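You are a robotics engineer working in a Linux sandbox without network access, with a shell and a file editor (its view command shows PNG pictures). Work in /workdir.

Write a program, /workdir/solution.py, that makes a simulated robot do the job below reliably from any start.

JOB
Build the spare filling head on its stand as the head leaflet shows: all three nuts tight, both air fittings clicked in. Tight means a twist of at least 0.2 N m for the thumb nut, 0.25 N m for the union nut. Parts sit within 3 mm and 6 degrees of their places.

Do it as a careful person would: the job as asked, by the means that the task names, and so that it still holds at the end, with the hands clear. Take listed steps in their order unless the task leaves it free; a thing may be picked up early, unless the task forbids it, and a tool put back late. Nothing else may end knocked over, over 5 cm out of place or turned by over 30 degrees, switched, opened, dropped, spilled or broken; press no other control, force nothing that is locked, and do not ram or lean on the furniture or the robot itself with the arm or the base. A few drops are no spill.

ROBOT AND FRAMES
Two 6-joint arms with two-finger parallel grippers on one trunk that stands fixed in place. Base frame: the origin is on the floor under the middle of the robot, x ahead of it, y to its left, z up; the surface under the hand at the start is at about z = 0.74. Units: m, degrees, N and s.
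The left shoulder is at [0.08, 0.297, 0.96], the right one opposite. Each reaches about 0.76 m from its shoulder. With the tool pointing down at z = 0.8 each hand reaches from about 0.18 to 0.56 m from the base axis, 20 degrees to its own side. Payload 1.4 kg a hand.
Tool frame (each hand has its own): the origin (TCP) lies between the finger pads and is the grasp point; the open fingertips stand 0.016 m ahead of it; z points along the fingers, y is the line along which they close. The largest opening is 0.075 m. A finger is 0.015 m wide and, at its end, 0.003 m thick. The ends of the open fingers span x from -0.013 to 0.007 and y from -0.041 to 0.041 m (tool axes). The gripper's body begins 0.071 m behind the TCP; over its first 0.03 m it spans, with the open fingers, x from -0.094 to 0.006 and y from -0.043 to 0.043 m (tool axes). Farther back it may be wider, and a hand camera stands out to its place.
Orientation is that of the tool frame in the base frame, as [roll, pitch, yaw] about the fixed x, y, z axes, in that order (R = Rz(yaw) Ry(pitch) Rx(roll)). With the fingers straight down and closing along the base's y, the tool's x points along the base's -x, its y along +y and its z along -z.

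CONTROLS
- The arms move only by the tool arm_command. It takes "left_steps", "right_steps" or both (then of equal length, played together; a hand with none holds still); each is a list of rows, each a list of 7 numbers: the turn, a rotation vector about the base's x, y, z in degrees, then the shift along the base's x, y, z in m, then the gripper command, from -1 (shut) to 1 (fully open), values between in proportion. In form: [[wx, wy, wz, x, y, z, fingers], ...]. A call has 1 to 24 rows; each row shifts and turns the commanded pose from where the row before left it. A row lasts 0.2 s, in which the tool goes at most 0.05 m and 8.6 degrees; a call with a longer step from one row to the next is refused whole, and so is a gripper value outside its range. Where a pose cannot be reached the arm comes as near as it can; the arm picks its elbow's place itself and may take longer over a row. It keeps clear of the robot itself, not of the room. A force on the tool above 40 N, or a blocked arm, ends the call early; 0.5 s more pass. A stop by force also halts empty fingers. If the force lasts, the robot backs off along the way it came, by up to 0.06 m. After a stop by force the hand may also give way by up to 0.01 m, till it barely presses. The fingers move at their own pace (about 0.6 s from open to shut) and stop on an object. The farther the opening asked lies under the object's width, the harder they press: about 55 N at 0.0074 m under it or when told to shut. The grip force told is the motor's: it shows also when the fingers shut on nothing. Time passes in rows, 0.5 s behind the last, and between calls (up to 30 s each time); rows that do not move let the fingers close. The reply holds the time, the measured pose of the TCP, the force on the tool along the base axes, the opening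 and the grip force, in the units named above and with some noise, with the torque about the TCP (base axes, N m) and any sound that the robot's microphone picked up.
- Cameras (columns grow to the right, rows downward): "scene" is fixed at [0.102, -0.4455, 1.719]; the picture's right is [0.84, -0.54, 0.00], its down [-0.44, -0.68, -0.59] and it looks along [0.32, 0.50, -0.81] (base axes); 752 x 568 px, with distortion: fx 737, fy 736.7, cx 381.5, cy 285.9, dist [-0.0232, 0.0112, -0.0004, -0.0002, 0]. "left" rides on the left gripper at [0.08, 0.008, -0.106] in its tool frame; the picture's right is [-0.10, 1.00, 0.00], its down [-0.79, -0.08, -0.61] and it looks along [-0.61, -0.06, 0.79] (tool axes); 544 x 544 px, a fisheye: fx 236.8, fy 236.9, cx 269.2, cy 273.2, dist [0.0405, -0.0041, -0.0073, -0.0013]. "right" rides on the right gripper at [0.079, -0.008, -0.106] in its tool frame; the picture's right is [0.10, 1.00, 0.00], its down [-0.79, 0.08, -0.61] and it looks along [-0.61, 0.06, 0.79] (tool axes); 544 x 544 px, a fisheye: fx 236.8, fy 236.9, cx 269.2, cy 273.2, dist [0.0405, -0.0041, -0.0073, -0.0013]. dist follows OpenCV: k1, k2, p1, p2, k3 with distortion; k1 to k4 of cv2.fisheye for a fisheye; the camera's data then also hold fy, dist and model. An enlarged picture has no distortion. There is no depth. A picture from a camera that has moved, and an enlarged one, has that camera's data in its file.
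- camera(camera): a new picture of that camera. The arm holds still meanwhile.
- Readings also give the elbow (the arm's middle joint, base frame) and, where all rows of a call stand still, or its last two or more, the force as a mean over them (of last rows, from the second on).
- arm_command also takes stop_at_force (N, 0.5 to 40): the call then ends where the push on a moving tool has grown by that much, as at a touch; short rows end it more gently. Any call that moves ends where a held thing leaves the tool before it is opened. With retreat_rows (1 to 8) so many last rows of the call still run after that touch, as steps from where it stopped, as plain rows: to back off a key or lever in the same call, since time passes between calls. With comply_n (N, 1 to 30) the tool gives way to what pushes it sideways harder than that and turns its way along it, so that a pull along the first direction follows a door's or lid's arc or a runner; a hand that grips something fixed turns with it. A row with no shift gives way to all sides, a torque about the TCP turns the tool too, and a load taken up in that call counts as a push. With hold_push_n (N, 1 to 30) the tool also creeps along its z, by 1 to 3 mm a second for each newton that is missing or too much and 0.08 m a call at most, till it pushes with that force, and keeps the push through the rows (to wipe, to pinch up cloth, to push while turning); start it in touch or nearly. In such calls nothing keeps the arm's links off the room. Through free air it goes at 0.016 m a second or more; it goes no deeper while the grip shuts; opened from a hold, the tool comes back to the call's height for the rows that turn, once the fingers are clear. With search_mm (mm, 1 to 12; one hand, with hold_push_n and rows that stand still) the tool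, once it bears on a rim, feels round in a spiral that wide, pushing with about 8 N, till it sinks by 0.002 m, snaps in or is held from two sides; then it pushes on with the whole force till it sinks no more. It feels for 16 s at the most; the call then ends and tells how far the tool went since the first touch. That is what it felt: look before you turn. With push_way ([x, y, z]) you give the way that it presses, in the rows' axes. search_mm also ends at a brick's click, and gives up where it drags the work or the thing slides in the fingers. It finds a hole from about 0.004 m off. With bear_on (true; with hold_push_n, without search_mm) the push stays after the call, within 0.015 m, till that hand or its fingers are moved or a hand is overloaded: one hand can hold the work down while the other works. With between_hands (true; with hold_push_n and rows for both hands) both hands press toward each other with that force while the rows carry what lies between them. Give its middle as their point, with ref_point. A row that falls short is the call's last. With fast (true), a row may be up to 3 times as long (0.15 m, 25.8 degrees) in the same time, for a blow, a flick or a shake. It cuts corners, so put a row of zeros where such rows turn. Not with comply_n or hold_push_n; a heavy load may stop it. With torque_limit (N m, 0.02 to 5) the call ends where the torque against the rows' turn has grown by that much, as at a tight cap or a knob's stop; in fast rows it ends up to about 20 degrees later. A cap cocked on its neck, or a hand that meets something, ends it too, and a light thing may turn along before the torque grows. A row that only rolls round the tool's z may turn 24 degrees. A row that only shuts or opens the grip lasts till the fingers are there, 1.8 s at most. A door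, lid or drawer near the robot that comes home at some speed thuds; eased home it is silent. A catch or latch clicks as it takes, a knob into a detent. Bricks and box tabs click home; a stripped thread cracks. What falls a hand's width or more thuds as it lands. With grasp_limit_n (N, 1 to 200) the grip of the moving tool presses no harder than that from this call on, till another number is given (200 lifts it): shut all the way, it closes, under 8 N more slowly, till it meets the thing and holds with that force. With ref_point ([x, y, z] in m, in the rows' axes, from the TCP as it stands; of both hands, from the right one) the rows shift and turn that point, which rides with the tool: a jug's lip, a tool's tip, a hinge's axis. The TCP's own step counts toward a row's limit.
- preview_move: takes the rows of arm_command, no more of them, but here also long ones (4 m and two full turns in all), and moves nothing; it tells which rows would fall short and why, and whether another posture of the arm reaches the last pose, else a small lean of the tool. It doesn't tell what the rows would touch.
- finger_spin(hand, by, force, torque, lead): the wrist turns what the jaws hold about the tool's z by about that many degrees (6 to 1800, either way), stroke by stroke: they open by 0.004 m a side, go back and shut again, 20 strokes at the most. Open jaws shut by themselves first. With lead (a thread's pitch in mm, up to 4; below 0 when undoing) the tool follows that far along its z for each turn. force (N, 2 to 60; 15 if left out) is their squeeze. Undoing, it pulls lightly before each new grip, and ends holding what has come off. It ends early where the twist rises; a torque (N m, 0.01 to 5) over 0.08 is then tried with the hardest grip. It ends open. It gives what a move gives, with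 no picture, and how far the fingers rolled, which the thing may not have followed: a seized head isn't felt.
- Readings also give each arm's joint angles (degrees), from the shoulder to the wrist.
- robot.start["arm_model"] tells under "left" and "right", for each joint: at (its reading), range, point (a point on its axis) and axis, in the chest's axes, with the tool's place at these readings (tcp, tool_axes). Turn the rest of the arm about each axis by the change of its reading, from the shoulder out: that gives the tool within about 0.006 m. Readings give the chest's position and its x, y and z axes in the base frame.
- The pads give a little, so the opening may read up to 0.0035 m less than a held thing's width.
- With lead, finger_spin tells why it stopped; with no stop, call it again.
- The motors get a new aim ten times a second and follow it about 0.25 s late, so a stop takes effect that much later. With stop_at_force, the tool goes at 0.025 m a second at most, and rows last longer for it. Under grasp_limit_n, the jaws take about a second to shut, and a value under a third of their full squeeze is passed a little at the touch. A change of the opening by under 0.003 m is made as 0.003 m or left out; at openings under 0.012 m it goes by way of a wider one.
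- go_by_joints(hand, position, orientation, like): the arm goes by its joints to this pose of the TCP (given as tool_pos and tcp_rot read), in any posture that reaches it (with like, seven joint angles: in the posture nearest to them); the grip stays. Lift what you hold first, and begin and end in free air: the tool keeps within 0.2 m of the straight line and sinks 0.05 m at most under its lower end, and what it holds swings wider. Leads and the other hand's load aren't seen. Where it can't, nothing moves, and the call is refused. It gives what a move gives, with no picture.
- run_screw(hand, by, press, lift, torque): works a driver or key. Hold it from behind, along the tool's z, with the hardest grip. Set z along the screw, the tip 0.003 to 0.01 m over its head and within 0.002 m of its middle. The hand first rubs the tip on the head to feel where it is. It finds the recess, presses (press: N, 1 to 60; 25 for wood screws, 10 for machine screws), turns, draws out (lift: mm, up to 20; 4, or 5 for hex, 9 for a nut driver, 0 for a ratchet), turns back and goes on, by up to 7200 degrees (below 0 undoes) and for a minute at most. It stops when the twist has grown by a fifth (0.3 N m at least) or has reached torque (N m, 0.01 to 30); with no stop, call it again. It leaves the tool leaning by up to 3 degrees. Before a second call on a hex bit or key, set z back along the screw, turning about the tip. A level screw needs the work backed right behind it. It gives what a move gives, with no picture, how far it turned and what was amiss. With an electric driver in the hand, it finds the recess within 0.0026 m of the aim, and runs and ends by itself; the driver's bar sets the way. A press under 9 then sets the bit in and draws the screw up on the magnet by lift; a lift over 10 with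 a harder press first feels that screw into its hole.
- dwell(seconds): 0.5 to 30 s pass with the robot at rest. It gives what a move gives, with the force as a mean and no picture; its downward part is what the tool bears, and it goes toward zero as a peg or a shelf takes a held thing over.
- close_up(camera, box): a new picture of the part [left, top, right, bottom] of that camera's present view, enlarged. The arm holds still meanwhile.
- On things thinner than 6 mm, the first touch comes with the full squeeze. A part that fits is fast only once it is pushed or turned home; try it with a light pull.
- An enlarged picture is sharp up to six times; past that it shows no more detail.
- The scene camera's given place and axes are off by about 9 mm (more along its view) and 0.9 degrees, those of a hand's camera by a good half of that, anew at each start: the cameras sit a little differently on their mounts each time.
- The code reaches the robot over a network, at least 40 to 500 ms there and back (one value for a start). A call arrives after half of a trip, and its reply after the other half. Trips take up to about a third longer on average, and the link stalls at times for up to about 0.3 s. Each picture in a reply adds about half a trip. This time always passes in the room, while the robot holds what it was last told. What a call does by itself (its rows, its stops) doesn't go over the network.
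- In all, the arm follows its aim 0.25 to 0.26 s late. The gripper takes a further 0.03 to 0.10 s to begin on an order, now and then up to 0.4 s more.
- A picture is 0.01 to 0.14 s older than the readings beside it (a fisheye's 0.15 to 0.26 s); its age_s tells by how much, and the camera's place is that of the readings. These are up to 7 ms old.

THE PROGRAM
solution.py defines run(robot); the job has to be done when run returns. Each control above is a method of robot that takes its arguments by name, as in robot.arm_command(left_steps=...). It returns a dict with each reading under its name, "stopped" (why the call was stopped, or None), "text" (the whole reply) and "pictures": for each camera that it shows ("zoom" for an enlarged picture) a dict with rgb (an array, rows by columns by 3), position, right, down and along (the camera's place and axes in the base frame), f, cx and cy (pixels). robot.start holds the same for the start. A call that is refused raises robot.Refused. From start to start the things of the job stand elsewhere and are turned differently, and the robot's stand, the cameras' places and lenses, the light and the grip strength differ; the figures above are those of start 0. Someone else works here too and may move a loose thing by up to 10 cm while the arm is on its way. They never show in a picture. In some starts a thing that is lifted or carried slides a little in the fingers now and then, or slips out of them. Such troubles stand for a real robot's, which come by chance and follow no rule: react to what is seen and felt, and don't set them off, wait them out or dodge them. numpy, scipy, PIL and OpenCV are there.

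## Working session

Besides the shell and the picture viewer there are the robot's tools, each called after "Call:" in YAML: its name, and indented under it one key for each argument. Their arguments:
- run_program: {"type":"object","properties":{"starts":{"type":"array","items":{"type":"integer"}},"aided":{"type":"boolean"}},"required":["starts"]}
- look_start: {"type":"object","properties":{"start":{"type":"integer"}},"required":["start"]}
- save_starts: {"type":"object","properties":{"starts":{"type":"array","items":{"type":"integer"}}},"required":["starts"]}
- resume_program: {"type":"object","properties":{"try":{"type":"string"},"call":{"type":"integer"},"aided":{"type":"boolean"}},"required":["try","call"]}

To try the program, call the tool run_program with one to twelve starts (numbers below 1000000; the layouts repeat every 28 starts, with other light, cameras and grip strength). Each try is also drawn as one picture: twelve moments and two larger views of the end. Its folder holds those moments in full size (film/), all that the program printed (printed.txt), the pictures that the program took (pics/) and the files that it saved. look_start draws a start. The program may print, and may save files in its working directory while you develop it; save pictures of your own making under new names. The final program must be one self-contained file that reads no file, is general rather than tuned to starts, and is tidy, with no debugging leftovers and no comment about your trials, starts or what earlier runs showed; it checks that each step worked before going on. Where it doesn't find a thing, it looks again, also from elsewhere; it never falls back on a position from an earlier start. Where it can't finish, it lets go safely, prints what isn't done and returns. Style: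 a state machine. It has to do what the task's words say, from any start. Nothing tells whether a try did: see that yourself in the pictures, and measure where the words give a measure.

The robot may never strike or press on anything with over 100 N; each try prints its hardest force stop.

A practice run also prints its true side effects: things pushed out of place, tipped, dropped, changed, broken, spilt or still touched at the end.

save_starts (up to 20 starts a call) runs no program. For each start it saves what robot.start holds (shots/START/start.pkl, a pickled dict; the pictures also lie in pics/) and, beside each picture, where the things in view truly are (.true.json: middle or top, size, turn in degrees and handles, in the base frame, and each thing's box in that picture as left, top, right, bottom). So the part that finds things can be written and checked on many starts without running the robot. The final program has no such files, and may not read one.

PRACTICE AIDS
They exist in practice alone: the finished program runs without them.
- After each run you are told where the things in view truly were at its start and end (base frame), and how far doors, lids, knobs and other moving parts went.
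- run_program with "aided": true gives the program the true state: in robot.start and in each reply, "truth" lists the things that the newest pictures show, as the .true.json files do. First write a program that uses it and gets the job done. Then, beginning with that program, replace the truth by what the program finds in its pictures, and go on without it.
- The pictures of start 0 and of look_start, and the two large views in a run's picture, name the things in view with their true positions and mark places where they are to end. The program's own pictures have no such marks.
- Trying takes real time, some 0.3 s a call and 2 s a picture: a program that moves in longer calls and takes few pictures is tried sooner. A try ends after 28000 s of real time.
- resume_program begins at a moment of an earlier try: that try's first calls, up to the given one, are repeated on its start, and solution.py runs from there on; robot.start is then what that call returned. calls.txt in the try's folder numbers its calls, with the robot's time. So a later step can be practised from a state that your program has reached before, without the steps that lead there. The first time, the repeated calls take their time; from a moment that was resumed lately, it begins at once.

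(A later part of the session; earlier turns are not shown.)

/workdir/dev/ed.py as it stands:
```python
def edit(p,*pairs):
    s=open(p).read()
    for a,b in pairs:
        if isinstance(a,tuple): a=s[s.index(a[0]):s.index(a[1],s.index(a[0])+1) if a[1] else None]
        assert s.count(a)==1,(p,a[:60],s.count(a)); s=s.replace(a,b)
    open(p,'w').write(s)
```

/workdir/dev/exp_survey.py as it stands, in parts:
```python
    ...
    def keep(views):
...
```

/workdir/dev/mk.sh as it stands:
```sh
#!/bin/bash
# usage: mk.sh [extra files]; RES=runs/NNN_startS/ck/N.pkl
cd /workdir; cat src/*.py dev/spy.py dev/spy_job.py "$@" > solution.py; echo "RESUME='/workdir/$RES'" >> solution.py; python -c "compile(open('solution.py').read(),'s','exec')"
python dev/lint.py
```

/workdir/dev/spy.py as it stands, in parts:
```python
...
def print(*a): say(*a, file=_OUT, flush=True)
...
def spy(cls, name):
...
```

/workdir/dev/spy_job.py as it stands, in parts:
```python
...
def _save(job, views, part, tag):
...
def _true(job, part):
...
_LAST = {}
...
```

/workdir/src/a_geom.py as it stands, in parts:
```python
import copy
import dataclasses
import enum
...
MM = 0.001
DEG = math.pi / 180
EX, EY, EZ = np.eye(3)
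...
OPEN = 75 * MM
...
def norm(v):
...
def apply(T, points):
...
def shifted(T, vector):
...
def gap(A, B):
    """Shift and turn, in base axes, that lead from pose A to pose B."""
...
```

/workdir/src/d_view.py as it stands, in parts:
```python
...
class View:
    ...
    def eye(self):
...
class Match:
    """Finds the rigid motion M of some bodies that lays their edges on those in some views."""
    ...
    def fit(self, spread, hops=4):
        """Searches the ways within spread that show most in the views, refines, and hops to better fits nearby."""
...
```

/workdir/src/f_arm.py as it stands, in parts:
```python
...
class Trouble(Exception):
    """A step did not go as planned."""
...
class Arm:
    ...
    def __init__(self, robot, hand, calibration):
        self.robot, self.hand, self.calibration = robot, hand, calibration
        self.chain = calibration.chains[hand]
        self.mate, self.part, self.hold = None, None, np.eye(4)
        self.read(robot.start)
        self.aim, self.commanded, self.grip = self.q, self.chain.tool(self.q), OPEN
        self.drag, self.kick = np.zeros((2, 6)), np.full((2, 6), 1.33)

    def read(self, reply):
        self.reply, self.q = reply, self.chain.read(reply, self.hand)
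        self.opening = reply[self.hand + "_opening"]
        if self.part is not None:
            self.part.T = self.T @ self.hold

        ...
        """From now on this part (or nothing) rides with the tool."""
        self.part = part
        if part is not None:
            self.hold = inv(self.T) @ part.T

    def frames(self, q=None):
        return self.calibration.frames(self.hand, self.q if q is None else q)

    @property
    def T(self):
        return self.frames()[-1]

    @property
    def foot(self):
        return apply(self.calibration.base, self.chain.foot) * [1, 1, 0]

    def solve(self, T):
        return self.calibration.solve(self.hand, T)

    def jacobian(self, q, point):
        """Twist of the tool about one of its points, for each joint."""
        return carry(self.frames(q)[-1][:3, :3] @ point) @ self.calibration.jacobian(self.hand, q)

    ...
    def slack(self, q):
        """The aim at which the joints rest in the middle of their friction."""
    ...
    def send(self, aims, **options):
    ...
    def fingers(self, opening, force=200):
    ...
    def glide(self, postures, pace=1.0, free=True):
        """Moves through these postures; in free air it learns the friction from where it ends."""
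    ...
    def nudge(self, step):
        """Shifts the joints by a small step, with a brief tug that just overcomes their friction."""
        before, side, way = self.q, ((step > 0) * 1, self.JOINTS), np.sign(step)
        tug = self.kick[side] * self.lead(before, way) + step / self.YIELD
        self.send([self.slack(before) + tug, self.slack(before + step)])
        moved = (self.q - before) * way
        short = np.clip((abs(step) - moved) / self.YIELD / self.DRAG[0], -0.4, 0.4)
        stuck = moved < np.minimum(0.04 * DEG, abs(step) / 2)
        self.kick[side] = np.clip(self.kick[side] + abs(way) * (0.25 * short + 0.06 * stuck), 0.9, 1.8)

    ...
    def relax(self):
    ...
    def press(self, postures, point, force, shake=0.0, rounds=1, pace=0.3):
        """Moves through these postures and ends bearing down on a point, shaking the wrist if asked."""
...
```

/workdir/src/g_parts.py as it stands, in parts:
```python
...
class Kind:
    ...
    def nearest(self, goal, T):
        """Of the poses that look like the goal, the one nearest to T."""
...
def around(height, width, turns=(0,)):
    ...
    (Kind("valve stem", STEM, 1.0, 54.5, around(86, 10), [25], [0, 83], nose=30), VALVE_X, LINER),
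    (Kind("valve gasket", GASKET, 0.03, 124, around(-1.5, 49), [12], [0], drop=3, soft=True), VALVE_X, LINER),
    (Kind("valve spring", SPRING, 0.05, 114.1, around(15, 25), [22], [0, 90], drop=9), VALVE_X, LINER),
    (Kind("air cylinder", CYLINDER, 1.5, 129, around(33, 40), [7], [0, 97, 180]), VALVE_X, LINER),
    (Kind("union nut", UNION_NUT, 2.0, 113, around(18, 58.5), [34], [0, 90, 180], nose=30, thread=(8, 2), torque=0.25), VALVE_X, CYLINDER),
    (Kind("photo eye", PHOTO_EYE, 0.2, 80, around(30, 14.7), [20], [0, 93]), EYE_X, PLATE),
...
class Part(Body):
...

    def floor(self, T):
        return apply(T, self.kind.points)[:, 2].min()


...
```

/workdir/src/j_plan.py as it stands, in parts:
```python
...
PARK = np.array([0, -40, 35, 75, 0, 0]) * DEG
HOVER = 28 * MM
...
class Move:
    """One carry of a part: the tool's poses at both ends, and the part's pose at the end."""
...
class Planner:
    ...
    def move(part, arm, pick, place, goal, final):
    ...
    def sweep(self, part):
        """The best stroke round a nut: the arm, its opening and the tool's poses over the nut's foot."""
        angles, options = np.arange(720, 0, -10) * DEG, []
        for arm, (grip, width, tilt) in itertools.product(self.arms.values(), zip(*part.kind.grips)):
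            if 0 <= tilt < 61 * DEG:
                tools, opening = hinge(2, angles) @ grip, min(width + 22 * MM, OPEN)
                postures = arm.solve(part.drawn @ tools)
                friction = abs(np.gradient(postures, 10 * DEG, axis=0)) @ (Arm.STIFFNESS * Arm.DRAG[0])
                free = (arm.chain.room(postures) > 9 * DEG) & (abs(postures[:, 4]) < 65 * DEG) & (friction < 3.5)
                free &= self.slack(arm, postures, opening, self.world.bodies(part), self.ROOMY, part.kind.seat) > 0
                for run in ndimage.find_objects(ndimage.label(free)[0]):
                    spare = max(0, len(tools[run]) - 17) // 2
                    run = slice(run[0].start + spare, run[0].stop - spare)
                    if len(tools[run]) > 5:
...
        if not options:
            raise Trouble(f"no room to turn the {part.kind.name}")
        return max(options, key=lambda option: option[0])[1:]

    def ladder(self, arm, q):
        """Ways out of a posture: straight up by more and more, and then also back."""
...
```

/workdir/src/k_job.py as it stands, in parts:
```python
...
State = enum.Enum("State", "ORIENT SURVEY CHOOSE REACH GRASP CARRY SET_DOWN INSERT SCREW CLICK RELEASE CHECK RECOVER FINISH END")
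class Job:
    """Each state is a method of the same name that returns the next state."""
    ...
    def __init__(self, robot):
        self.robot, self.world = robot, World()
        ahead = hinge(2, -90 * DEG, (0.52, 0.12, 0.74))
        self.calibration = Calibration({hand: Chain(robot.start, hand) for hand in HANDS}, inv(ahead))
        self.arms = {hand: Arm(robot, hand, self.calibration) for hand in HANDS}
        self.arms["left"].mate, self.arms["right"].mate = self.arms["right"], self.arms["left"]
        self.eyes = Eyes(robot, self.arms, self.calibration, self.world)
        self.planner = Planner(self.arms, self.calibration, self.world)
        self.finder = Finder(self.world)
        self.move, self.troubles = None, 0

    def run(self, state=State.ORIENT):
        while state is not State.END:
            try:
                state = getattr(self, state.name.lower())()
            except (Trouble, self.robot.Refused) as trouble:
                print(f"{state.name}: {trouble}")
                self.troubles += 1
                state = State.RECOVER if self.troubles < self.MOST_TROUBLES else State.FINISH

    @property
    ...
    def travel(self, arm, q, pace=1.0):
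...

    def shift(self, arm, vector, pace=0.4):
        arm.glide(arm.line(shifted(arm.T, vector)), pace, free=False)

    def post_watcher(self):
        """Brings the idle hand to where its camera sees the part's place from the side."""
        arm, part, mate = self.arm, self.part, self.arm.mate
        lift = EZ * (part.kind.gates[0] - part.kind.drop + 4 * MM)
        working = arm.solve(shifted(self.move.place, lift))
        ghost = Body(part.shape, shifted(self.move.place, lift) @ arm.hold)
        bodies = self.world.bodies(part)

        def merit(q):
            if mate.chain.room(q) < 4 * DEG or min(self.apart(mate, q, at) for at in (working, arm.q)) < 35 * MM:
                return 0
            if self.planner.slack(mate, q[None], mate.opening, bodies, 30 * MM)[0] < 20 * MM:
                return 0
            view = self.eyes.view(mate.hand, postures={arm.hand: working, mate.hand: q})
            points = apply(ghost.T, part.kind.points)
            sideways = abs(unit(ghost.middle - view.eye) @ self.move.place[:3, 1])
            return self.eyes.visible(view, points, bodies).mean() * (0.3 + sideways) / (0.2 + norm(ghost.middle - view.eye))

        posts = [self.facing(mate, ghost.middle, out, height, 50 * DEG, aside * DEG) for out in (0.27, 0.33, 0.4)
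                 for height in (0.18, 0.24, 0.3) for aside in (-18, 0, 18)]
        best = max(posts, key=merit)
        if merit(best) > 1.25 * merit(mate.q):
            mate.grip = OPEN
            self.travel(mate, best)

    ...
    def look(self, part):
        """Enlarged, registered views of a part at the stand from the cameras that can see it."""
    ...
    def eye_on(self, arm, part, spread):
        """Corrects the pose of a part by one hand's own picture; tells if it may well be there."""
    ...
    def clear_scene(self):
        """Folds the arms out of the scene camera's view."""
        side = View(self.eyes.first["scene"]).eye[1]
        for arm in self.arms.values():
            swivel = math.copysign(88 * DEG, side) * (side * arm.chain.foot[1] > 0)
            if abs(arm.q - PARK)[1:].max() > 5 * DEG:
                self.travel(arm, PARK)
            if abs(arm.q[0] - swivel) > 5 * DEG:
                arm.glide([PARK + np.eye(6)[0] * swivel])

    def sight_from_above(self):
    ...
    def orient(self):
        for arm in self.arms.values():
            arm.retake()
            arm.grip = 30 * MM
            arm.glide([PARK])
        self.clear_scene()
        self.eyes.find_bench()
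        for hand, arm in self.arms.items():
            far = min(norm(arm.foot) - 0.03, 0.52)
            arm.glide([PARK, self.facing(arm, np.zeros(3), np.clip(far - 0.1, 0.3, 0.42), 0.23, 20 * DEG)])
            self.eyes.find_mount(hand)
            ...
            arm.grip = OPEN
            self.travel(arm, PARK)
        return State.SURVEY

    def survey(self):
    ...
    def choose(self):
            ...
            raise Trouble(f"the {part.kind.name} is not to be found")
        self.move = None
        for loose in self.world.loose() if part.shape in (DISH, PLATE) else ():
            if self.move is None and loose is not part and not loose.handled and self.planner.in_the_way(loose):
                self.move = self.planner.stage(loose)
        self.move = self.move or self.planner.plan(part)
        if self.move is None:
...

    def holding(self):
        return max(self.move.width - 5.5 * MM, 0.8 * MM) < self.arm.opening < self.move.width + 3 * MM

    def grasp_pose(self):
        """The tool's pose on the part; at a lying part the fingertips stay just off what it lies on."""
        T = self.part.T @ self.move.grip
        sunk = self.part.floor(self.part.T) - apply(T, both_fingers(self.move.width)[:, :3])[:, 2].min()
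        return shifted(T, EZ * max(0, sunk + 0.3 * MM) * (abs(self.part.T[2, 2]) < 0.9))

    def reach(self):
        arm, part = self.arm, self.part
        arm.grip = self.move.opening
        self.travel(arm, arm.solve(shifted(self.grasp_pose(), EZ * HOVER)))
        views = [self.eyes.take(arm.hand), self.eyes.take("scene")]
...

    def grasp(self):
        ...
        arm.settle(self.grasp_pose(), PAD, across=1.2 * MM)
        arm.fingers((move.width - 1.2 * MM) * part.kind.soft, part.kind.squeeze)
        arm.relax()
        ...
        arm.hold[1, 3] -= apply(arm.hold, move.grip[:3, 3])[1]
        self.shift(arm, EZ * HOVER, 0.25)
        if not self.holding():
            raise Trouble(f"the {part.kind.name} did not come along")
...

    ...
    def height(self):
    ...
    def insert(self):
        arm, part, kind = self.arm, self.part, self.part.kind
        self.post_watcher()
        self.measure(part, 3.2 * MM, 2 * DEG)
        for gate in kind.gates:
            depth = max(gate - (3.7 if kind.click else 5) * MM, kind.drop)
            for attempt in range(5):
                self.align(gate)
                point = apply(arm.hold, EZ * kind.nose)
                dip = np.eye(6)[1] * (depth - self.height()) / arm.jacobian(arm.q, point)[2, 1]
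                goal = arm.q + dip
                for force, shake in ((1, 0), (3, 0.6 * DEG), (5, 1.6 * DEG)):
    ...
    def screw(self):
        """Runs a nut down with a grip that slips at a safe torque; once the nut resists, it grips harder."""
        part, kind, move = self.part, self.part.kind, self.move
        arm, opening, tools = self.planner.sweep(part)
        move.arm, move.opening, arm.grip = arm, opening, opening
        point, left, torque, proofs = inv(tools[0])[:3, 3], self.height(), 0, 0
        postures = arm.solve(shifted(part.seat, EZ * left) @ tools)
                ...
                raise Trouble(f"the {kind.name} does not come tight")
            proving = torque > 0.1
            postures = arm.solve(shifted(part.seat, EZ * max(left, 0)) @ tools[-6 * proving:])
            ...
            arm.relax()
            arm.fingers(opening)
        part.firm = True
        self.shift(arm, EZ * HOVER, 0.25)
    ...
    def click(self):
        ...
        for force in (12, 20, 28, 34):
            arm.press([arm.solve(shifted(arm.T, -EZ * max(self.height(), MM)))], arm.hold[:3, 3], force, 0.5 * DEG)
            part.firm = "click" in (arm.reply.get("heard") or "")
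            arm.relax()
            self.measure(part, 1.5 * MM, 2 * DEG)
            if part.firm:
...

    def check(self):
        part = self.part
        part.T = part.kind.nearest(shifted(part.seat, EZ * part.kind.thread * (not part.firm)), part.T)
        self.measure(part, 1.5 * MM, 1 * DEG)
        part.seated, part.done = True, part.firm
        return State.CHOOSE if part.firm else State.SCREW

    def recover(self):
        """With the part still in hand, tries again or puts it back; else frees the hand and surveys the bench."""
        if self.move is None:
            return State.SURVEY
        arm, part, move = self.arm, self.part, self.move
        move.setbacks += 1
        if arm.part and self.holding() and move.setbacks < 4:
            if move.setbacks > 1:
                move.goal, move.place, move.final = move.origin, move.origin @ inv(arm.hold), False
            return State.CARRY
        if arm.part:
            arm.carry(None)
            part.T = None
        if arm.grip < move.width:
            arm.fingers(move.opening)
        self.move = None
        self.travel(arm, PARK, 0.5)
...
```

View /workdir/dev/o.png

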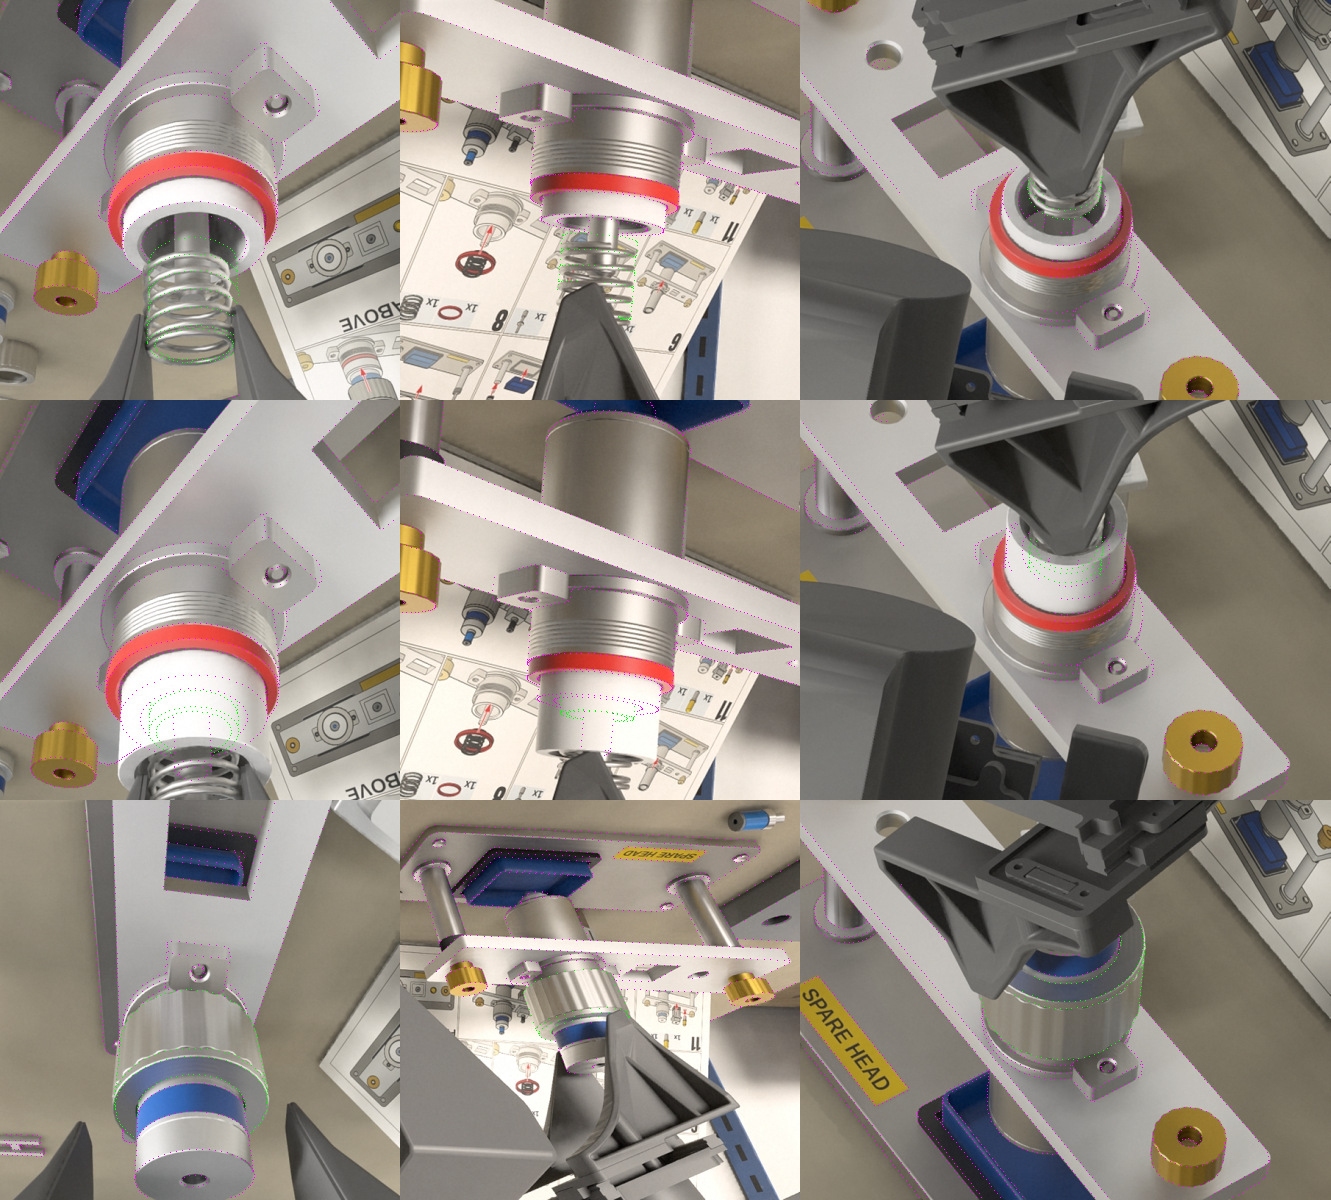

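```bash
cd /workdir; cat src/i_find.py; sed -n 1,60p src/e_calib.py
```

```text
# --------------------------------------------------------------------------
# Finding the loose parts, however they lie
# --------------------------------------------------------------------------

class Palette:
    """How likely each colour is on each paint. Colours are lightness, redness and blueness against the table's."""
    MEANS_AND_SPREADS = {
        NOTHING: (-0.4, 0, 0.05, 0.6, 0.1, 0.2), BEIGE: (-0.05, 0, 0, 0.2, 0.016, 0.02),
        GREY: (-0.27, -0.04, 0.12, 0.2, 0.018, 0.025), SLATE: (-0.1, -0.07, 0.17, 0.25, 0.016, 0.02),
        STEEL: (-0.22, -0.03, 0.09, 0.3, 0.024, 0.055), LIGHT: (0.03, -0.052, 0.145, 0.3, 0.02, 0.045),
        WHITE: (0.28, -0.054, 0.146, 0.26, 0.018, 0.03), BLACK: (-0.95, -0.047, 0.14, 0.26, 0.022, 0.04),
        NAVY: (-0.62, -0.19, 0.385, 0.2, 0.045, 0.03), BLUE: (-0.32, -0.26, 0.355, 0.23, 0.05, 0.03),
        RED: (-0.45, 0.39, -0.17, 0.22, 0.05, 0.035), OCHRE: (-0.57, 0.09, -0.39, 0.24, 0.018, 0.04),
        YELLOW: (-0.22, 0.04, -0.44, 0.23, 0.018, 0.035), BROWN: (-0.63, 0.056, -0.06, 0.23, 0.026, 0.04),
        DARK: (-0.85, -0.04, 0.12, 0.35, 0.025, 0.05), PRINT: (0.1, -0.04, 0.116, 0.35, 0.022, 0.04)}
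    SHADE = (-0.6, -0.01, 0.04, 0.25, 0.02, 0.03)
    OPPONENTS = np.float32([[1 / 3, 1 / 3, 1 / 3], [1, -1, 0], [-0.5, -0.5, 1]])
    LOW, STEP, BINS = np.float32([-1.7, -0.5, -0.5]), np.float32([0.15, 0.0125, 0.0125]), (19, 81, 81)

    def __init__(self):
        colours = self.LOW + self.STEP * np.indices(self.BINS).reshape(3, -1).T

        def density(row):
            return (1 + (((colours - row[:3]) / row[3:]) ** 2).sum(1) / 5) ** -4 / np.prod(row[3:])

        self.likelihood = np.float32([density(row) for _, row in sorted(self.MEANS_AND_SPREADS.items())])
        self.likelihood[BEIGE] += 0.3 * density(self.SHADE)

    def codes(self, tone):
        colour = cv2.transform(tone, self.OPPONENTS)
        colour[..., 1:] /= np.sqrt(1 + (colour[..., 1:2] ** 2 + colour[..., 2:] ** 2) / 0.5 ** 2)
        bins = np.rint((colour - self.LOW) / self.STEP).astype(np.int16)
        return np.ravel_multi_index(np.moveaxis(bins, -1, 0), self.BINS, mode="clip").astype(np.int32)

    def evidence(self, codes, paints, known):
        """From -1 to 1: do these paints explain some colours better than the known ones? Steel mirrors the table."""
        painted, plain = self.likelihood[paints, codes], self.likelihood[known, codes] + 8
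        evidence = (painted - plain) / (painted + plain)
        evidence = np.where(paints == STEEL, np.minimum(0.35 + evidence / 2, painted / 100), evidence)
        return np.where(known == NOTHING, np.minimum(evidence, 0.2), evidence)


class Chart:
    """The views from one place, projected from there onto the table's plane."""
    STEP, CORNER, SIZE = 1.25 * MM, (-560 * MM, -320 * MM), (976, 592)

    def __init__(self, views, bodies, palette):
        self.eye, self.palette = views[0].eye.astype(np.float32), palette
        points = self.points()
        self.cover, self.paint = np.zeros(points.shape[:2], np.float32), np.zeros(points.shape[:2], np.uint8)
        self.add([*bodies, *views[0].screens])
        tone, detail = None, np.zeros(points.shape[:2], np.float32)
        for view in views:
            pixels = view.pixels(points).astype(np.float32)
            down, right = np.gradient(pixels, axis=(0, 1))
            fine = np.sqrt(abs(right[..., 0] * down[..., 1] - right[..., 1] * down[..., 0])) * view.lens.covers(pixels, 4)
            layer = sample(view.tone, cv2.resize(pixels, self.SIZE))
            tone, better = layer if tone is None else tone, fine > detail
            if better.any():
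                layer += np.median((tone[::2, ::2] - layer[::2, ::2])[better][::7], 0)
                cv2.copyTo(layer, cv2.resize(better.astype(np.uint8), self.SIZE), tone)
            detail = np.maximum(detail, fine)
        self.weight = np.clip(cv2.erode(detail, np.ones((3, 3))) - 0.7, 0, 1)
        bare = (self.paint == BEIGE) & (self.weight > 0)
        self.codes = palette.codes(tone - np.median(tone[::2, ::2][bare | ~bare.any()], 0))
        self.edges = [cv2.GaussianBlur(edge_field(tone, shrink), (0, 0), 0.6) for shrink in (1, 2)]

    def points(self):
        """The table's points under every second pixel."""
        xs, ys = (low + (np.arange(0, size, 2) + 0.5) * self.STEP for low, size in zip(self.CORNER, self.SIZE))
        return np.stack([*np.meshgrid(xs, ys), np.zeros((len(ys), len(xs)))], -1)

    def add(self, bodies):
        """Notes what these bodies hide, and the paint that they show."""
        rays = unit(self.points() - self.eye)
        depth, paint, _ = (found.reshape(self.cover.shape) for found in cast(bodies, self.eye, rays.reshape(-1, 3)))
        height = self.eye[2] + depth * rays[..., 2]
        first = height > self.cover - 0.1 * MM
        self.cover[first], self.paint[first] = height[first], paint[first]

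    def locate(self, x, y, z):
        """For some points: their pixels, their indices in the whole and in the halved chart, and how well they are seen."""
        stretch = self.eye[2] / np.maximum(self.eye[2] - z, 0.02)
        pixels = [np.clip((eye - low + (along - eye) * stretch) / self.STEP, 0, size - 1)
                  for along, eye, low, size in zip((x, y), self.eye, self.CORNER, self.SIZE)]
        columns, rows = ((along + 0.5).astype(np.int32) for along in pixels)
        cells = (rows >> 1) * self.cover.shape[1] + (columns >> 1)
        return pixels, rows * self.SIZE[0] + columns, cells, self.weight.take(cells) * (self.cover.take(cells) < z + 3 * MM)

    def paints_agree(self, points, paints):
        _, spots, cells, weight = self.locate(*points)
        return self.palette.evidence(self.codes.take(spots), paints, self.paint.take(cells)), weight

    def edges_agree(self, points, along, rough):
        pixels, _, _, weight = self.locate(*points)
        x, y = (along[k] * (points[2] - self.eye[2]) - (points[k] - self.eye[k]) * along[2] for k in (0, 1))
        field = cv2.remap(self.edges[rough], *[(p + 0.5) / (1 + rough) - 0.5 for p in pixels], cv2.INTER_LINEAR)
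        return (field[..., 0] * (y * y - x * x) - field[..., 1] * 2 * x * y) / (x * x + y * y + 1e-12), weight


class Template:
    """Edge and paint samples of a kind of part, as seen from all round."""
    COUNT = 64

    def __init__(self, kind):
        self.kind, shape = kind, kind.shape
        share = (np.arange(120 if kind.folds else 18) + 0.5) / (120 if kind.folds else 18)
        polar, turn = (np.arccos(1 - 2 * share), np.arange(120) * 2.39996) if kind.folds else (share * math.pi, 0)
        self.looks = np.stack([np.sin(polar) * np.cos(turn), np.sin(polar) * np.sin(turn), np.cos(polar)], 1)
        edges, spots, paints = [], [], []
        for look in self.looks:
            eye = shape.middle + 0.45 * look
            rows = shape.edges(eye, shape.radius / 12)
            rows = rows[in_sight(rows[:, :3], eye, [Body(shape, pose())])]
            length = np.linalg.norm(np.cross(rows[:, 3:], look), axis=1).cumsum()
            edges.append(rows[np.searchsorted(length, np.linspace(0, length[-1], self.COUNT, endpoint=False))].T)
            rays = unit(RANDOM.uniform(shape.low, shape.high, (12 * self.COUNT, 3)) - eye)
            depth, paint = shape.cast(eye, rays)
            met = np.resize(np.flatnonzero(np.isfinite(depth)), self.COUNT)
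            spots.append((eye + rays[met] * depth[met, None]).T)
            paints.append(paint[met])
        self.edges, self.spots, self.paints = np.float32(edges), np.float32(spots), np.array(paints)
        self.paint = np.bincount(self.paints.ravel(), np.where(np.isin(self.paints, (STEEL, DARK)), 1, 3).ravel()).argmax()

    def agreement(self, chart, poses, rough):
        """For each pose, the sums of how well edges and paints agree with a chart, and of their weights."""
        some = slice(None, None, 3 if rough else 1)
        look = np.einsum("pij,pi->pj", poses[:, :3, :3], chart.eye - poses[:, :3, 3]) - self.kind.shape.middle
        if not self.kind.folds:
            poses = poses @ hinge(2, np.arctan2(look[:, 1], look[:, 0]))
            look[:, 0] = np.hypot(look[:, 0], look[:, 1])
        nearest = (look @ self.looks.T).argmax(1)
        R, shift, rows = np.float32(poses[:, :3, :3]), np.float32(poses[:, :3, 3:]), self.edges[nearest, :, some]
        points, along, spots = (np.ascontiguousarray(array.swapaxes(0, 1)) for array in (
            R @ rows[:, :3] + shift, R @ rows[:, 3:], R @ self.spots[nearest, :, some] + shift))
        edge, edge_weight = chart.edges_agree(points, along, rough)
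        paint, paint_weight = chart.paints_agree(spots, self.paints[nearest, some])
        return np.stack([edge * edge_weight, paint * paint_weight, edge_weight, paint_weight]).mean(2)

    def marks(self, charts, poses, rough=False):
        """For each pose: how well edges agree, how well paints agree, and in how many charts' worth it shows."""
        sums, middles = np.zeros((4, len(poses))), apply_each(poses, self.kind.shape.middle[None])[:, 0]
        weights = np.array([chart.weight.take(chart.locate(*middles.T)[2]) for chart in charts])
        for chart, weight in zip(charts, weights):
            near = np.flatnonzero(weight > 0.2)
            for batch in np.array_split(near, 1 + len(near) // 1000) if len(near) else ():
                sums[:, batch] += self.agreement(chart, poses[batch], rough)
        return np.vstack([sums[:2] / (0.8 * sums[2:] + 0.17 * weights.sum(0) + 0.25), sums[2]])

    def scores(self, charts, poses, rough=False):
        return np.array([1, 0.4, 0]) @ self.marks(charts, poses, rough)


class Finder:
    """Searches charts for the parts whose places are unknown."""
    SURE, LIKELY, LEAST = 0.62, 0.5, 0.38

    def __init__(self, world):
        self.world, self.palette, self.template = world, Palette(), functools.cache(Template)
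        self.charts, self.refuted = [], []

    def chart(self, views):
        self.charts.append(Chart(views, [self.world.surroundings, self.world.leaflet, *self.world.fixed()], self.palette))

    def levels(self, cells):
        """Heights of the known surfaces over some cells: under the carrier plate's level, and on it."""
        eye = EZ * 100
        rays = unit(cells - eye)
        for floor, roof in ((-MM, 0.05), (0.095, 0.105)):
            bodies = [body for body in self.world.bodies() if body.shape in SHELVES and body.middle[2] < roof]
            height = eye[2] + cast(bodies, eye, rays.reshape(-1, 3))[0].reshape(rays.shape[:-1]) * rays[..., 2]
            yield np.where((floor < height) & (height < roof), height, -1)

    def places(self, step, paint, height, around):
        """Points on the known surfaces near which the charts show this paint at this height."""
        cells, places = self.world.grid(step), []
        for level in self.levels(cells):
            points, shown, seen = cells + EZ * level[..., None], 0, 0
            for chart in self.charts:
                evidence, weight = chart.paints_agree(np.moveaxis(points + EZ * height, -1, 0), paint)
                shown, seen = shown + weight * (evidence > 0.15), seen + weight
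            near = ndimage.maximum_filter(shown > 0.45 * seen + 0.1, 1 + 2 * int(around / step))
            places.append(points[near & (level > -1)])
        return np.vstack(places)

    def seeds(self, kind, rest):
        """The most promising poses of a kind of part that rests in this way, from a coarse grid."""
        step, upright, template = max(3 * MM, kind.shape.radius / 14), abs(rest[2, 2]) > 0.99, self.template(kind)
        size, poses, scores = np.ptp(apply(rest, kind.points), axis=0), [], []
        places = self.places(step, template.paint, 0.8 * size[2], size[:2].min() / (2 if upright else 4))
        period = 360 / (kind.folds or 360) if upright else 360
        for turn in np.arange(0, period, 15 if kind.shape.radius < 0.1 else 10):
            tried = np.tile(hinge(2, turn * DEG) @ rest, (len(places), 1, 1))
            tried[:, :3, 3] += places
            score = template.scores(self.charts, tried, True)
            best = np.argsort(-score)[:60]
            poses, scores = poses + list(tried[best]), scores + list(score[best])
        poses, scores, chosen = np.reshape(poses, (-1, 4, 4)), np.array(scores), []
        while len(chosen) < 16 and np.isfinite(scores).any():
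            chosen.append(scores.argmax())
            scores[kind.apart(poses, poses[chosen[-1]]) < 2.5 * step] = -np.inf
        return poses[chosen]

    def climb(self, kind, poses, size, free):
        """Improves poses by random steps of about this size: along the table, or in all ways if free."""
        template, count = self.template(kind), 16
        scale = np.array([1, 1, 0.6 * free, *np.array([free, free, 1]) * 1.3 / kind.shape.radius])
        for share in np.geomspace(size, 0.4 * MM, 14 if free else 9):
            steps = RANDOM.normal(size=(len(poses) * count, 6)) * scale * share
            steps[::count] = 0
            tried = np.repeat(poses, count, 0)
            middles = apply_each(tried, kind.shape.middle[None])[:, 0] + steps[:, :3]
            tried[:, :3, :3] = Rotation.from_rotvec(steps[:, 3:]).as_matrix() @ tried[:, :3, :3]
            tried[:, :3, 3] = middles - tried[:, :3, :3] @ kind.shape.middle
            if free:
                tried[:, 2, 3] = np.maximum(tried[:, 2, 3], -(tried[:, 2, :3] @ kind.points.T).min(1))
            scores = template.scores(self.charts, tried).reshape(-1, count)
            poses = tried[np.arange(len(poses)) * count + scores.argmax(1)]
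        order = np.argsort(-scores.max(1))
        return poses[order], scores.max(1)[order]

    def best(self, kind, seeds):
        """The pose near these seeds that agrees best with the charts and is not within anything, and its score."""
        if not len(seeds):
            return None, 0
        poses, scores = self.climb(kind, seeds, max(2.5 * MM, kind.shape.radius / 14), False)
        leaning, gains = self.climb(kind, poses[:8], 2.5 * MM, True)
        poses, scores = np.concatenate([poses, leaning]), np.concatenate([scores, gains - 0.06])
        for refuted_kind, T in self.refuted:
            scores[(kind.apart(poses, T) < 8 * MM) & (refuted_kind is kind)] -= 0.08
        for index in np.argsort(-scores):
            points = apply(poses[index], kind.points)
            if clearance(points[None], np.zeros(len(points)), self.world.bodies(), MM)[0] > -3 * MM:
                return poses[index], scores[index]
        return None, 0

    def accept(self, part, T):
        part.T = T
        for chart in self.charts:
            chart.add([part])

    def search(self, former):
        """Places the missing parts, the plain cases and the large parts first; former poses serve as hints."""
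        parts = sorted(self.world.parts, key=lambda part: -part.shape.radius)
        for thorough, part in itertools.product((False, True), parts):
            kind = part.kind
            if part.T is None and (thorough or not (kind.click or self.template(kind).paint == STEEL)):
                seeds = [*self.seeds(kind, kind.rests[0]), *[T for was, T in former.items() if was.kind is kind]]
                T, score = self.best(kind, np.array(seeds))
                if thorough and score < self.LIKELY:
                    T, score = self.best(kind, np.array(seeds + [T for rest in kind.rests[1:] for T in self.seeds(kind, rest)]))
                if score > (self.LEAST if thorough else self.SURE):
                    self.accept(part, T)

    def gone(self, views):
        """The loose parts whose places these views show well, and empty."""
        self.charts, gone = [], []
        for view in views:
            self.chart([view])
        charts = self.charts
        for part in self.world.loose():
            points = apply(part.T, part.kind.points)
            self.charts = [chart for chart in charts if chart.locate(*points.T)[3].mean() > 0.45
                           and in_sight(points, chart.eye, [p for p in self.world.loose() if p is not part]).mean() > 0.8]
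            if self.charts and self.climb(part.kind, part.T[None], 2 * MM, False)[1][0] < 0.1:
                gone.append(part)
        self.charts = []
        return gone


# --------------------------------------------------------------------------
# Where the arms truly are, learnt from every picture of the bench
# --------------------------------------------------------------------------

def carry(offset):
    """Turns a twist about a point into the same twist about that point plus offset."""
    A = np.eye(6)
    A[:3, 3:] = np.cross(np.eye(3), offset).T
    return A


def root(covariance):
    """Twists, one a row, that span this covariance."""
    values, vectors = np.linalg.eigh(covariance)
    return (vectors * np.sqrt(np.maximum(values, 0))).T


class Calibration:
    """Estimates the base's place at the bench and, for each arm, the joints' offsets and sag."""
    BASE = [20 * MM, 20 * MM, 1.5 * MM, 1.5 * DEG]
    ARM = [*np.array([0.8, 1, 2, 3, 3, 3.5, 0, 1.5, 1, 0.5, 0.5, 0]) * DEG, *[MM] * 3, *[0.4 * DEG] * 3]
    PRIOR = np.array(BASE + ARM + ARM)
    SCATTER = np.diag([0.6 * MM] * 3 + [0.15 * DEG] * 3) ** 2

    def __init__(self, chains, base):
        self.chains = chains
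        self.begin(base)

    def begin(self, base):
        self.first_base, self.sightings, self.covariance = base, [], np.eye(len(self.PRIOR))
        self.adopt(np.zeros(len(self.PRIOR)))

    def adopt(self, state):
        self.state, values = state, state * self.PRIOR
        self.base = pose(values[:3], rot(EZ * values[3])) @ self.first_base
        arms = dict(zip(HANDS, values[4:].reshape(2, 3, 6)))
        self.offsets = {hand: arm[0] for hand, arm in arms.items()}
        self.sag = {hand: arm[1] for hand, arm in arms.items()}
        self.flange = {hand: motion(arm[2], np.zeros(3)) for hand, arm in arms.items()}

    @staticmethod
    def levers(q):
        upper, fore, slope = np.moveaxis(np.cumsum(q[..., 1:4], -1), -1, 0)
        elbow = np.cos(fore - 14 * DEG) + 0.4 * np.cos(slope) - 1
        return np.stack([0 * upper, 0.26 * (np.sin(upper) + elbow), elbow, np.cos(slope),
                         np.sin(q[..., 4]) * np.sin(slope), 0 * upper], -1)

    def error(self, hand, q):
        return self.offsets[hand] + self.sag[hand] * self.levers(q)

    def frames(self, hand, q):
        *links, tool = self.chains[hand].frames(q + self.error(hand, q))
        return [self.base @ frame for frame in (*links, tool @ self.flange[hand])]

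    def jacobian(self, hand, q):
        J = self.chains[hand].jacobian(q + self.error(hand, q))
        return np.vstack([self.base[:3, :3] @ J[:3], self.base[:3, :3] @ J[3:]])
```

```bash
cd /workdir; grep -n "^def \|^class \|    def " src/a_geom.py src/b_shapes.py | cut -d: -f3- | tr '\n' ';' | sed 's/  */ /g'; echo; sed -n '/^def cast/,/^def clearance/p' src/b_shapes.py; head -3 runs/022_start0/calls.txt; tail -1 runs/022_start0/calls.txt; ls -la --time-style=full-iso runs/022_start0/ | cut -c30-; stat -c '%y' runs/022_start0/ov/001.jpg runs/022_start0/ov/036.jpg
```

```text
def unit(v):;def norm(v):;def wrap(angle, period=2 * math.pi):;def rot(vector):;def rotvec(matrix):;def pose(position=(0, 0, 0), rotation=None):;def hinge(axis, angle, position=(0, 0, 0)):;def inv(T):;def apply(T, points):;def apply_each(poses, points):;def shifted(T, vector):;def turned(T, vector, about):;def between(A, B, share):;def gap(A, B):;def swing(a, b):;def heading(angle):;def leaning(turn, tilt):;def bearing(v):;class Chain:; def __init__(self, start, hand):; def angles(self, reading):; def frames(self, q):; def tool(self, q):; def links(self, q):; def jacobian(self, q):; def room(self, q):; def solve(self, T):; def read(self, reply, hand):;def line_samples(a, b, step):;def circle_samples(centre, radius, step):;def rectangle(length, width, corner=0.0, at=(0, 0)):;def outside_by(outline, xy):;class Lathe:; def __init__(self, rows, at=(0, 0)):; def faces(self):; def creases(self, step):; def outlines(self, eye, step):; def hits(self, eye, rays):; def distance(self, points):;class Slab:; def __init__(self, outline, bottom, top, paint, windows=(), bores=()):; def creases(self, step):; def outlines(self, eye, step):; def hits(self, eye, rays):; def aside(self, xy):; def distance(self, points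):;class Hull:; def __init__(self, points, paint):; def creases(self, step):; def outlines(self, eye, step):; def hits(self, eye, rays):; def distance(self, points):;class Wire:; def __init__(self, *lines):; def creases(self, step):; def outlines(self, eye, step):; def hits(self, eye, rays):; def distance(self, points):;def corner_distance(a, b):;class Shape:; def __init__(self, *solids):; def creases(self, step):; def edges(self, eye, step):; def cast(self, eye, rays):; def distance(self, points):;class Body:; def __init__(self, shape, T):; def middle(self):; def cast(self, eye, rays):; def distance(self, points):;def clearance(centres, radii, bodies, enough):;def cast(bodies, eye, rays):;def in_sight(points, eye, bodies):;
def cast(bodies, eye, rays):
    """For unit rays from eye: distance, paint and index of the first body met."""
    depth, paints, which = np.full(len(rays), np.inf), np.zeros(len(rays), int), np.full(len(rays), -1)
    for index, body in enumerate(bodies):
        to = body.middle - eye
        near = np.flatnonzero(to @ to - np.maximum(rays @ to, 0) ** 2 <= body.shape.radius ** 2)
        if len(near):
            t, paint = body.cast(eye, rays[near])
            first = t < depth[near]
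            depth[near[first]], paints[near[first]], which[near[first]] = t[first], paint[first], index
    return depth, paints, which


def in_sight(points, eye, bodies):
    distance = np.linalg.norm(points - eye, axis=1)
    return cast(bodies, eye, (points - eye) / distance[:, None])[0] > distance - 0.3 * MM
1 0.8 s go_by_joints
2 4.2 s arm_command
3 4.9 s go_by_joints
1402 2215.3 s arm_command

 4096 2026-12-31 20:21:04.161754802 +0000 .
 4096 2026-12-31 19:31:11.481628576 +0000 ..
33258 1970-01-01 00:00:00.000000000 +0000 calls.txt
 4096 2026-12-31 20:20:19.433752915 +0000 ck
15731 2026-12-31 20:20:22.437753042 +0000 dev.txt
 4096 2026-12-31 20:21:04.061754798 +0000 film
35839 1970-01-01 00:00:00.000000000 +0000 film.png
49144 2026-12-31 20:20:23.225753075 +0000 log.pkl
 4096 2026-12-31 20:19:38.785751201 +0000 ov
12288 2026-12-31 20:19:38.096206384 +0000 pics
   26 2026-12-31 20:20:23.225753075 +0000 printed.txt
29136 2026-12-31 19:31:11.501628576 +0000 solution.py
64015 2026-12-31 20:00:36.433259694 +0000 start.pkl
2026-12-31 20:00:43.994301902 +0000
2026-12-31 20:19:38.791007201 +0000
```

```bash
cd /workdir; sed -n 1,32p src/a_geom.py; python - <<'E'
exec(open('/workdir/dev/ed.py').read())
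edit('src/k_job.py',
("self.move, self.troubles = None, 0","self.move, self.troubles, self.oriented = None, 0, False"),
('''    def shift(self, arm, vector, pace=0.4):''','''    def spread(self, arm, opening):
        """Sets the opening for the next move, after rising to where the fingers have room for it."""
        openings, bodies = np.linspace(arm.opening, opening, 4), self.world.bodies()
        for way in self.planner.ladder(arm, arm.q):
            if min(self.planner.slack(arm, way[-1][None], width, bodies, 10 * MM)[0] for width in openings) > 4 * MM:
                if way[1:]:
                    arm.glide(way[1:], 0.4)
                break
        arm.grip = opening

    def shift(self, arm, vector, pace=0.4):'''),
("            mate.grip = OPEN\n","            self.spread(mate, OPEN)\n"),
("        arm.grip = self.move.opening\n","        self.spread(arm, self.move.opening)\n"),
('''            self.travel(arm, PARK)
        return State.SURVEY
''','''            self.travel(arm, PARK)
        self.oriented = True
        return State.SURVEY
'''),
('''        self.move = None
        for loose in''','''        self.move = None
        if part.seated:
            self.move = self.planner.sweep(part)
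            return State.SCREW
        for loose in'''),
(('    def holding(self):','    def grasp_pose'),'''    def holding(self):
        """Tells if the part is in the fingers: by their opening, and a soft part also by sight."""
        arm, part, width = self.arm, self.part, self.move.width
        if part.kind.soft and not self.eye_on(arm, part, np.diag([2 * MM] * 3 + [3 * DEG] * 3)):
            return False
        return max(width - 5.5 * MM, 0.8 * MM) < arm.opening < width + 3 * MM

'''),
("(move.width - 1.2 * MM) * part.kind.soft","(move.width - 2.4 * MM) * part.kind.soft"),
('''        self.shift(arm, EZ * HOVER, 0.25)
        if not self.holding():''','''        if move.final and part.entered:
            return State.INSERT
        self.shift(arm, EZ * HOVER, 0.25)
        if not self.holding():'''),
('''        for gate in kind.gates:
            depth''','''        point = apply(arm.hold, EZ * kind.nose)
        for gate in kind.gates[kind.gates < self.height() + 3 * MM]:
            depth'''),
(('''        part, kind, move = self.part, self.part.kind, self.move
        arm, opening, tools''','''        point, left, torque'''),'''        arm, part, kind, move, tools = self.arm, self.part, self.part.kind, self.move, self.move.grip
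        self.spread(arm, move.opening)
'''),
("            arm.fingers(opening)\n","            arm.fingers(move.opening)\n"),
("proving = torque > 0.1","proving = torque > 0.13"),
(('    def check(self):','    def recover(self):'),'''    def check(self):
        """Looks for the part in its seat and on the way into it; one that is stuck is taken up again."""
        part, kind, fits = self.part, self.part.kind, []
        home = part.T = kind.nearest(shifted(part.seat, EZ * kind.thread * (not part.firm)), part.T)
        views = self.look(part)
        for T in (home, *[kind.nearest(shifted(part.seat, EZ * gate), home) for gate in kind.gates]):
            if not fits or fits[0][0] < 0.45:
                part.T = T
                match = Match(views, [part], self.world.bodies()).fit(np.diag([1.5 * MM, 1.5 * MM, 2.5 * MM] + [2 * DEG] * 3))
                fits.append((match.support, match.M @ T))
        support, part.T = max(fits, key=lambda fit: fit[0])
        if support < 0.3:
            raise Trouble(f"the {kind.name} is not seen in its place")
        shift, turn = gap(kind.nearest(home, part.T), part.T)
        part.seated = abs(shift[2]) < 2.6 * MM and norm(turn) < 6 * DEG and (part.firm or not kind.click)
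        part.done = part.seated and part.firm
        if not part.seated:
            print(f"CHECK: the {kind.name} is {norm(shift) / MM:.1f} mm and {norm(turn) / DEG:.0f} degrees off")
            self.troubles += 1
        return State.CHOOSE

'''),
("            return State.SURVEY\n        arm, part, move","            return State.SURVEY if self.oriented else State.ORIENT\n        arm, part, move"),
('''                state = State.RECOVER if self.troubles < self.MOST_TROUBLES else State.FINISH
''','''                state = State.END if state is State.FINISH else State.RECOVER
            if self.troubles >= self.MOST_TROUBLES and state is not State.END:
                state = State.FINISH
'''),
('''            arm.press([arm.solve(shifted(arm.T, -EZ * max(self.height(), MM)))], arm.hold[:3, 3], force, 0.5 * DEG)
            part.firm = "click" in (arm.reply.get("heard") or "")
            arm.relax()
''','''            arm.press([arm.solve(shifted(arm.T, -EZ * max(self.height(), MM)))], arm.hold[:3, 3], force, 0.5 * DEG)
            arm.relax()
            part.firm = "click" in arm.heard
'''),
('''        self.post_watcher()
''','''        self.post_watcher()
        arm.heard = ""
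'''))
edit('src/f_arm.py',
("self.mate, self.part, self.hold = None, None, np.eye(4)",'self.mate, self.part, self.hold, self.heard = None, None, np.eye(4), ""'),
('''        self.opening = reply[self.hand + "_opening"]
''','''        self.opening = reply[self.hand + "_opening"]
        self.heard += reply.get("heard") or ""
'''),
('''        self.send([self.slack(before) + tug, self.slack(before + step)])
''','''        with contextlib.suppress(Stop):
            self.send([self.slack(before) + tug, self.slack(before + step)])
'''))
edit('src/a_geom.py',("import copy\n","import contextlib\nimport copy\n"))
edit('src/j_plan.py',
("The best stroke round a nut: the arm, its opening and the tool's poses over the nut's foot.","The best stroke round a nut, as a move with a grip for each 10 degrees."),
('''                        merit = len(tools[run]) - 5 * friction[run].mean()
                        options.append((merit, arm, opening, tools[run]))
''','''                        cost = 5 * friction[run].mean() - len(tools[run])
                        options.append(Move(cost, part, arm, width, opening, tools[run], None, part.seat, True))
'''),
("        return max(options, key=lambda option: option[0])[1:]","        return min(options, key=lambda move: move.cost)"))
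edit('src/g_parts.py',
("around(-1.5, 49), [12], [0], drop=3","around(-1.5, 49), [12], [0], drop=6"),
("around(15, 25), [22], [0, 90], drop=9","around(16, 25), [22], [0, 90], drop=14"),
("2.0, 113, around(18, 58.5), [34], [0, 90, 180], nose=30, thread=(8, 2)","2.0, 113.6, around(18, 58.5), [33.4], [0, 90, 180], nose=30, thread=(4.5, 1.5)"),
('''    def floor(self, T):''','''    @property
    def entered(self):
        """Tells if it is in its seat, or on its way into it."""
        shift, turn = gap(self.kind.nearest(self.seat, self.T), self.T)
        return norm(shift[:2]) < 6 * MM and -3 * MM < shift[2] < self.kind.gates[0] + 3 * MM and norm(turn) < 15 * DEG

    def floor(self, T):'''))
E
cat > dev/exp2.py <<'E'
@spy(Job, 'check')
def _(orig, self):
    p = self.part
    try: return orig(self)
    finally:
        m = _LAST['match']; d, w = gap(p.kind.nearest(p.seat, p.T), p.T)
        print('  checked', _save(self, m.views, p, 'check'), p.kind.name, 'sup %.2f/%d' % (m.support, m.count), 'off', d / MM, w / DEG, _true(self, p))
Job.MOST_TROUBLES = 10
E
cat > dev/exp3.py <<'E'
@spy(Job, 'choose')
def _(orig, self):
    P = self.world.parts; keep = list(P); order = [0, 1, 3, 14, 15, 13]
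    nxt = next((keep[i] for i in order if not keep[i].seated), None)
    for p in P: p.done = p is not nxt
    return orig(self)
Job.MOST_TROUBLES = 5
E
dev/mk.sh dev/exp2.py dev/exp3.py
```

```text
import copy
import dataclasses
import enum
import functools
import itertools
import math

import cv2
import numpy as np
from scipy import ndimage
from scipy.spatial import ConvexHull
from scipy.spatial.transform import Rotation

MM = 0.001
DEG = math.pi / 180
EX, EY, EZ = np.eye(3)
HANDS = ("left", "right")
OPEN = 75 * MM
RANDOM = np.random.default_rng(0)


# --------------------------------------------------------------------------
# Poses (4 x 4 matrices)
# --------------------------------------------------------------------------

def unit(v):
    v = np.asarray(v, float)
    return v / np.maximum(np.linalg.norm(v, axis=-1, keepdims=True), 1e-12)


def norm(v):
    return float(np.linalg.norm(v))
```

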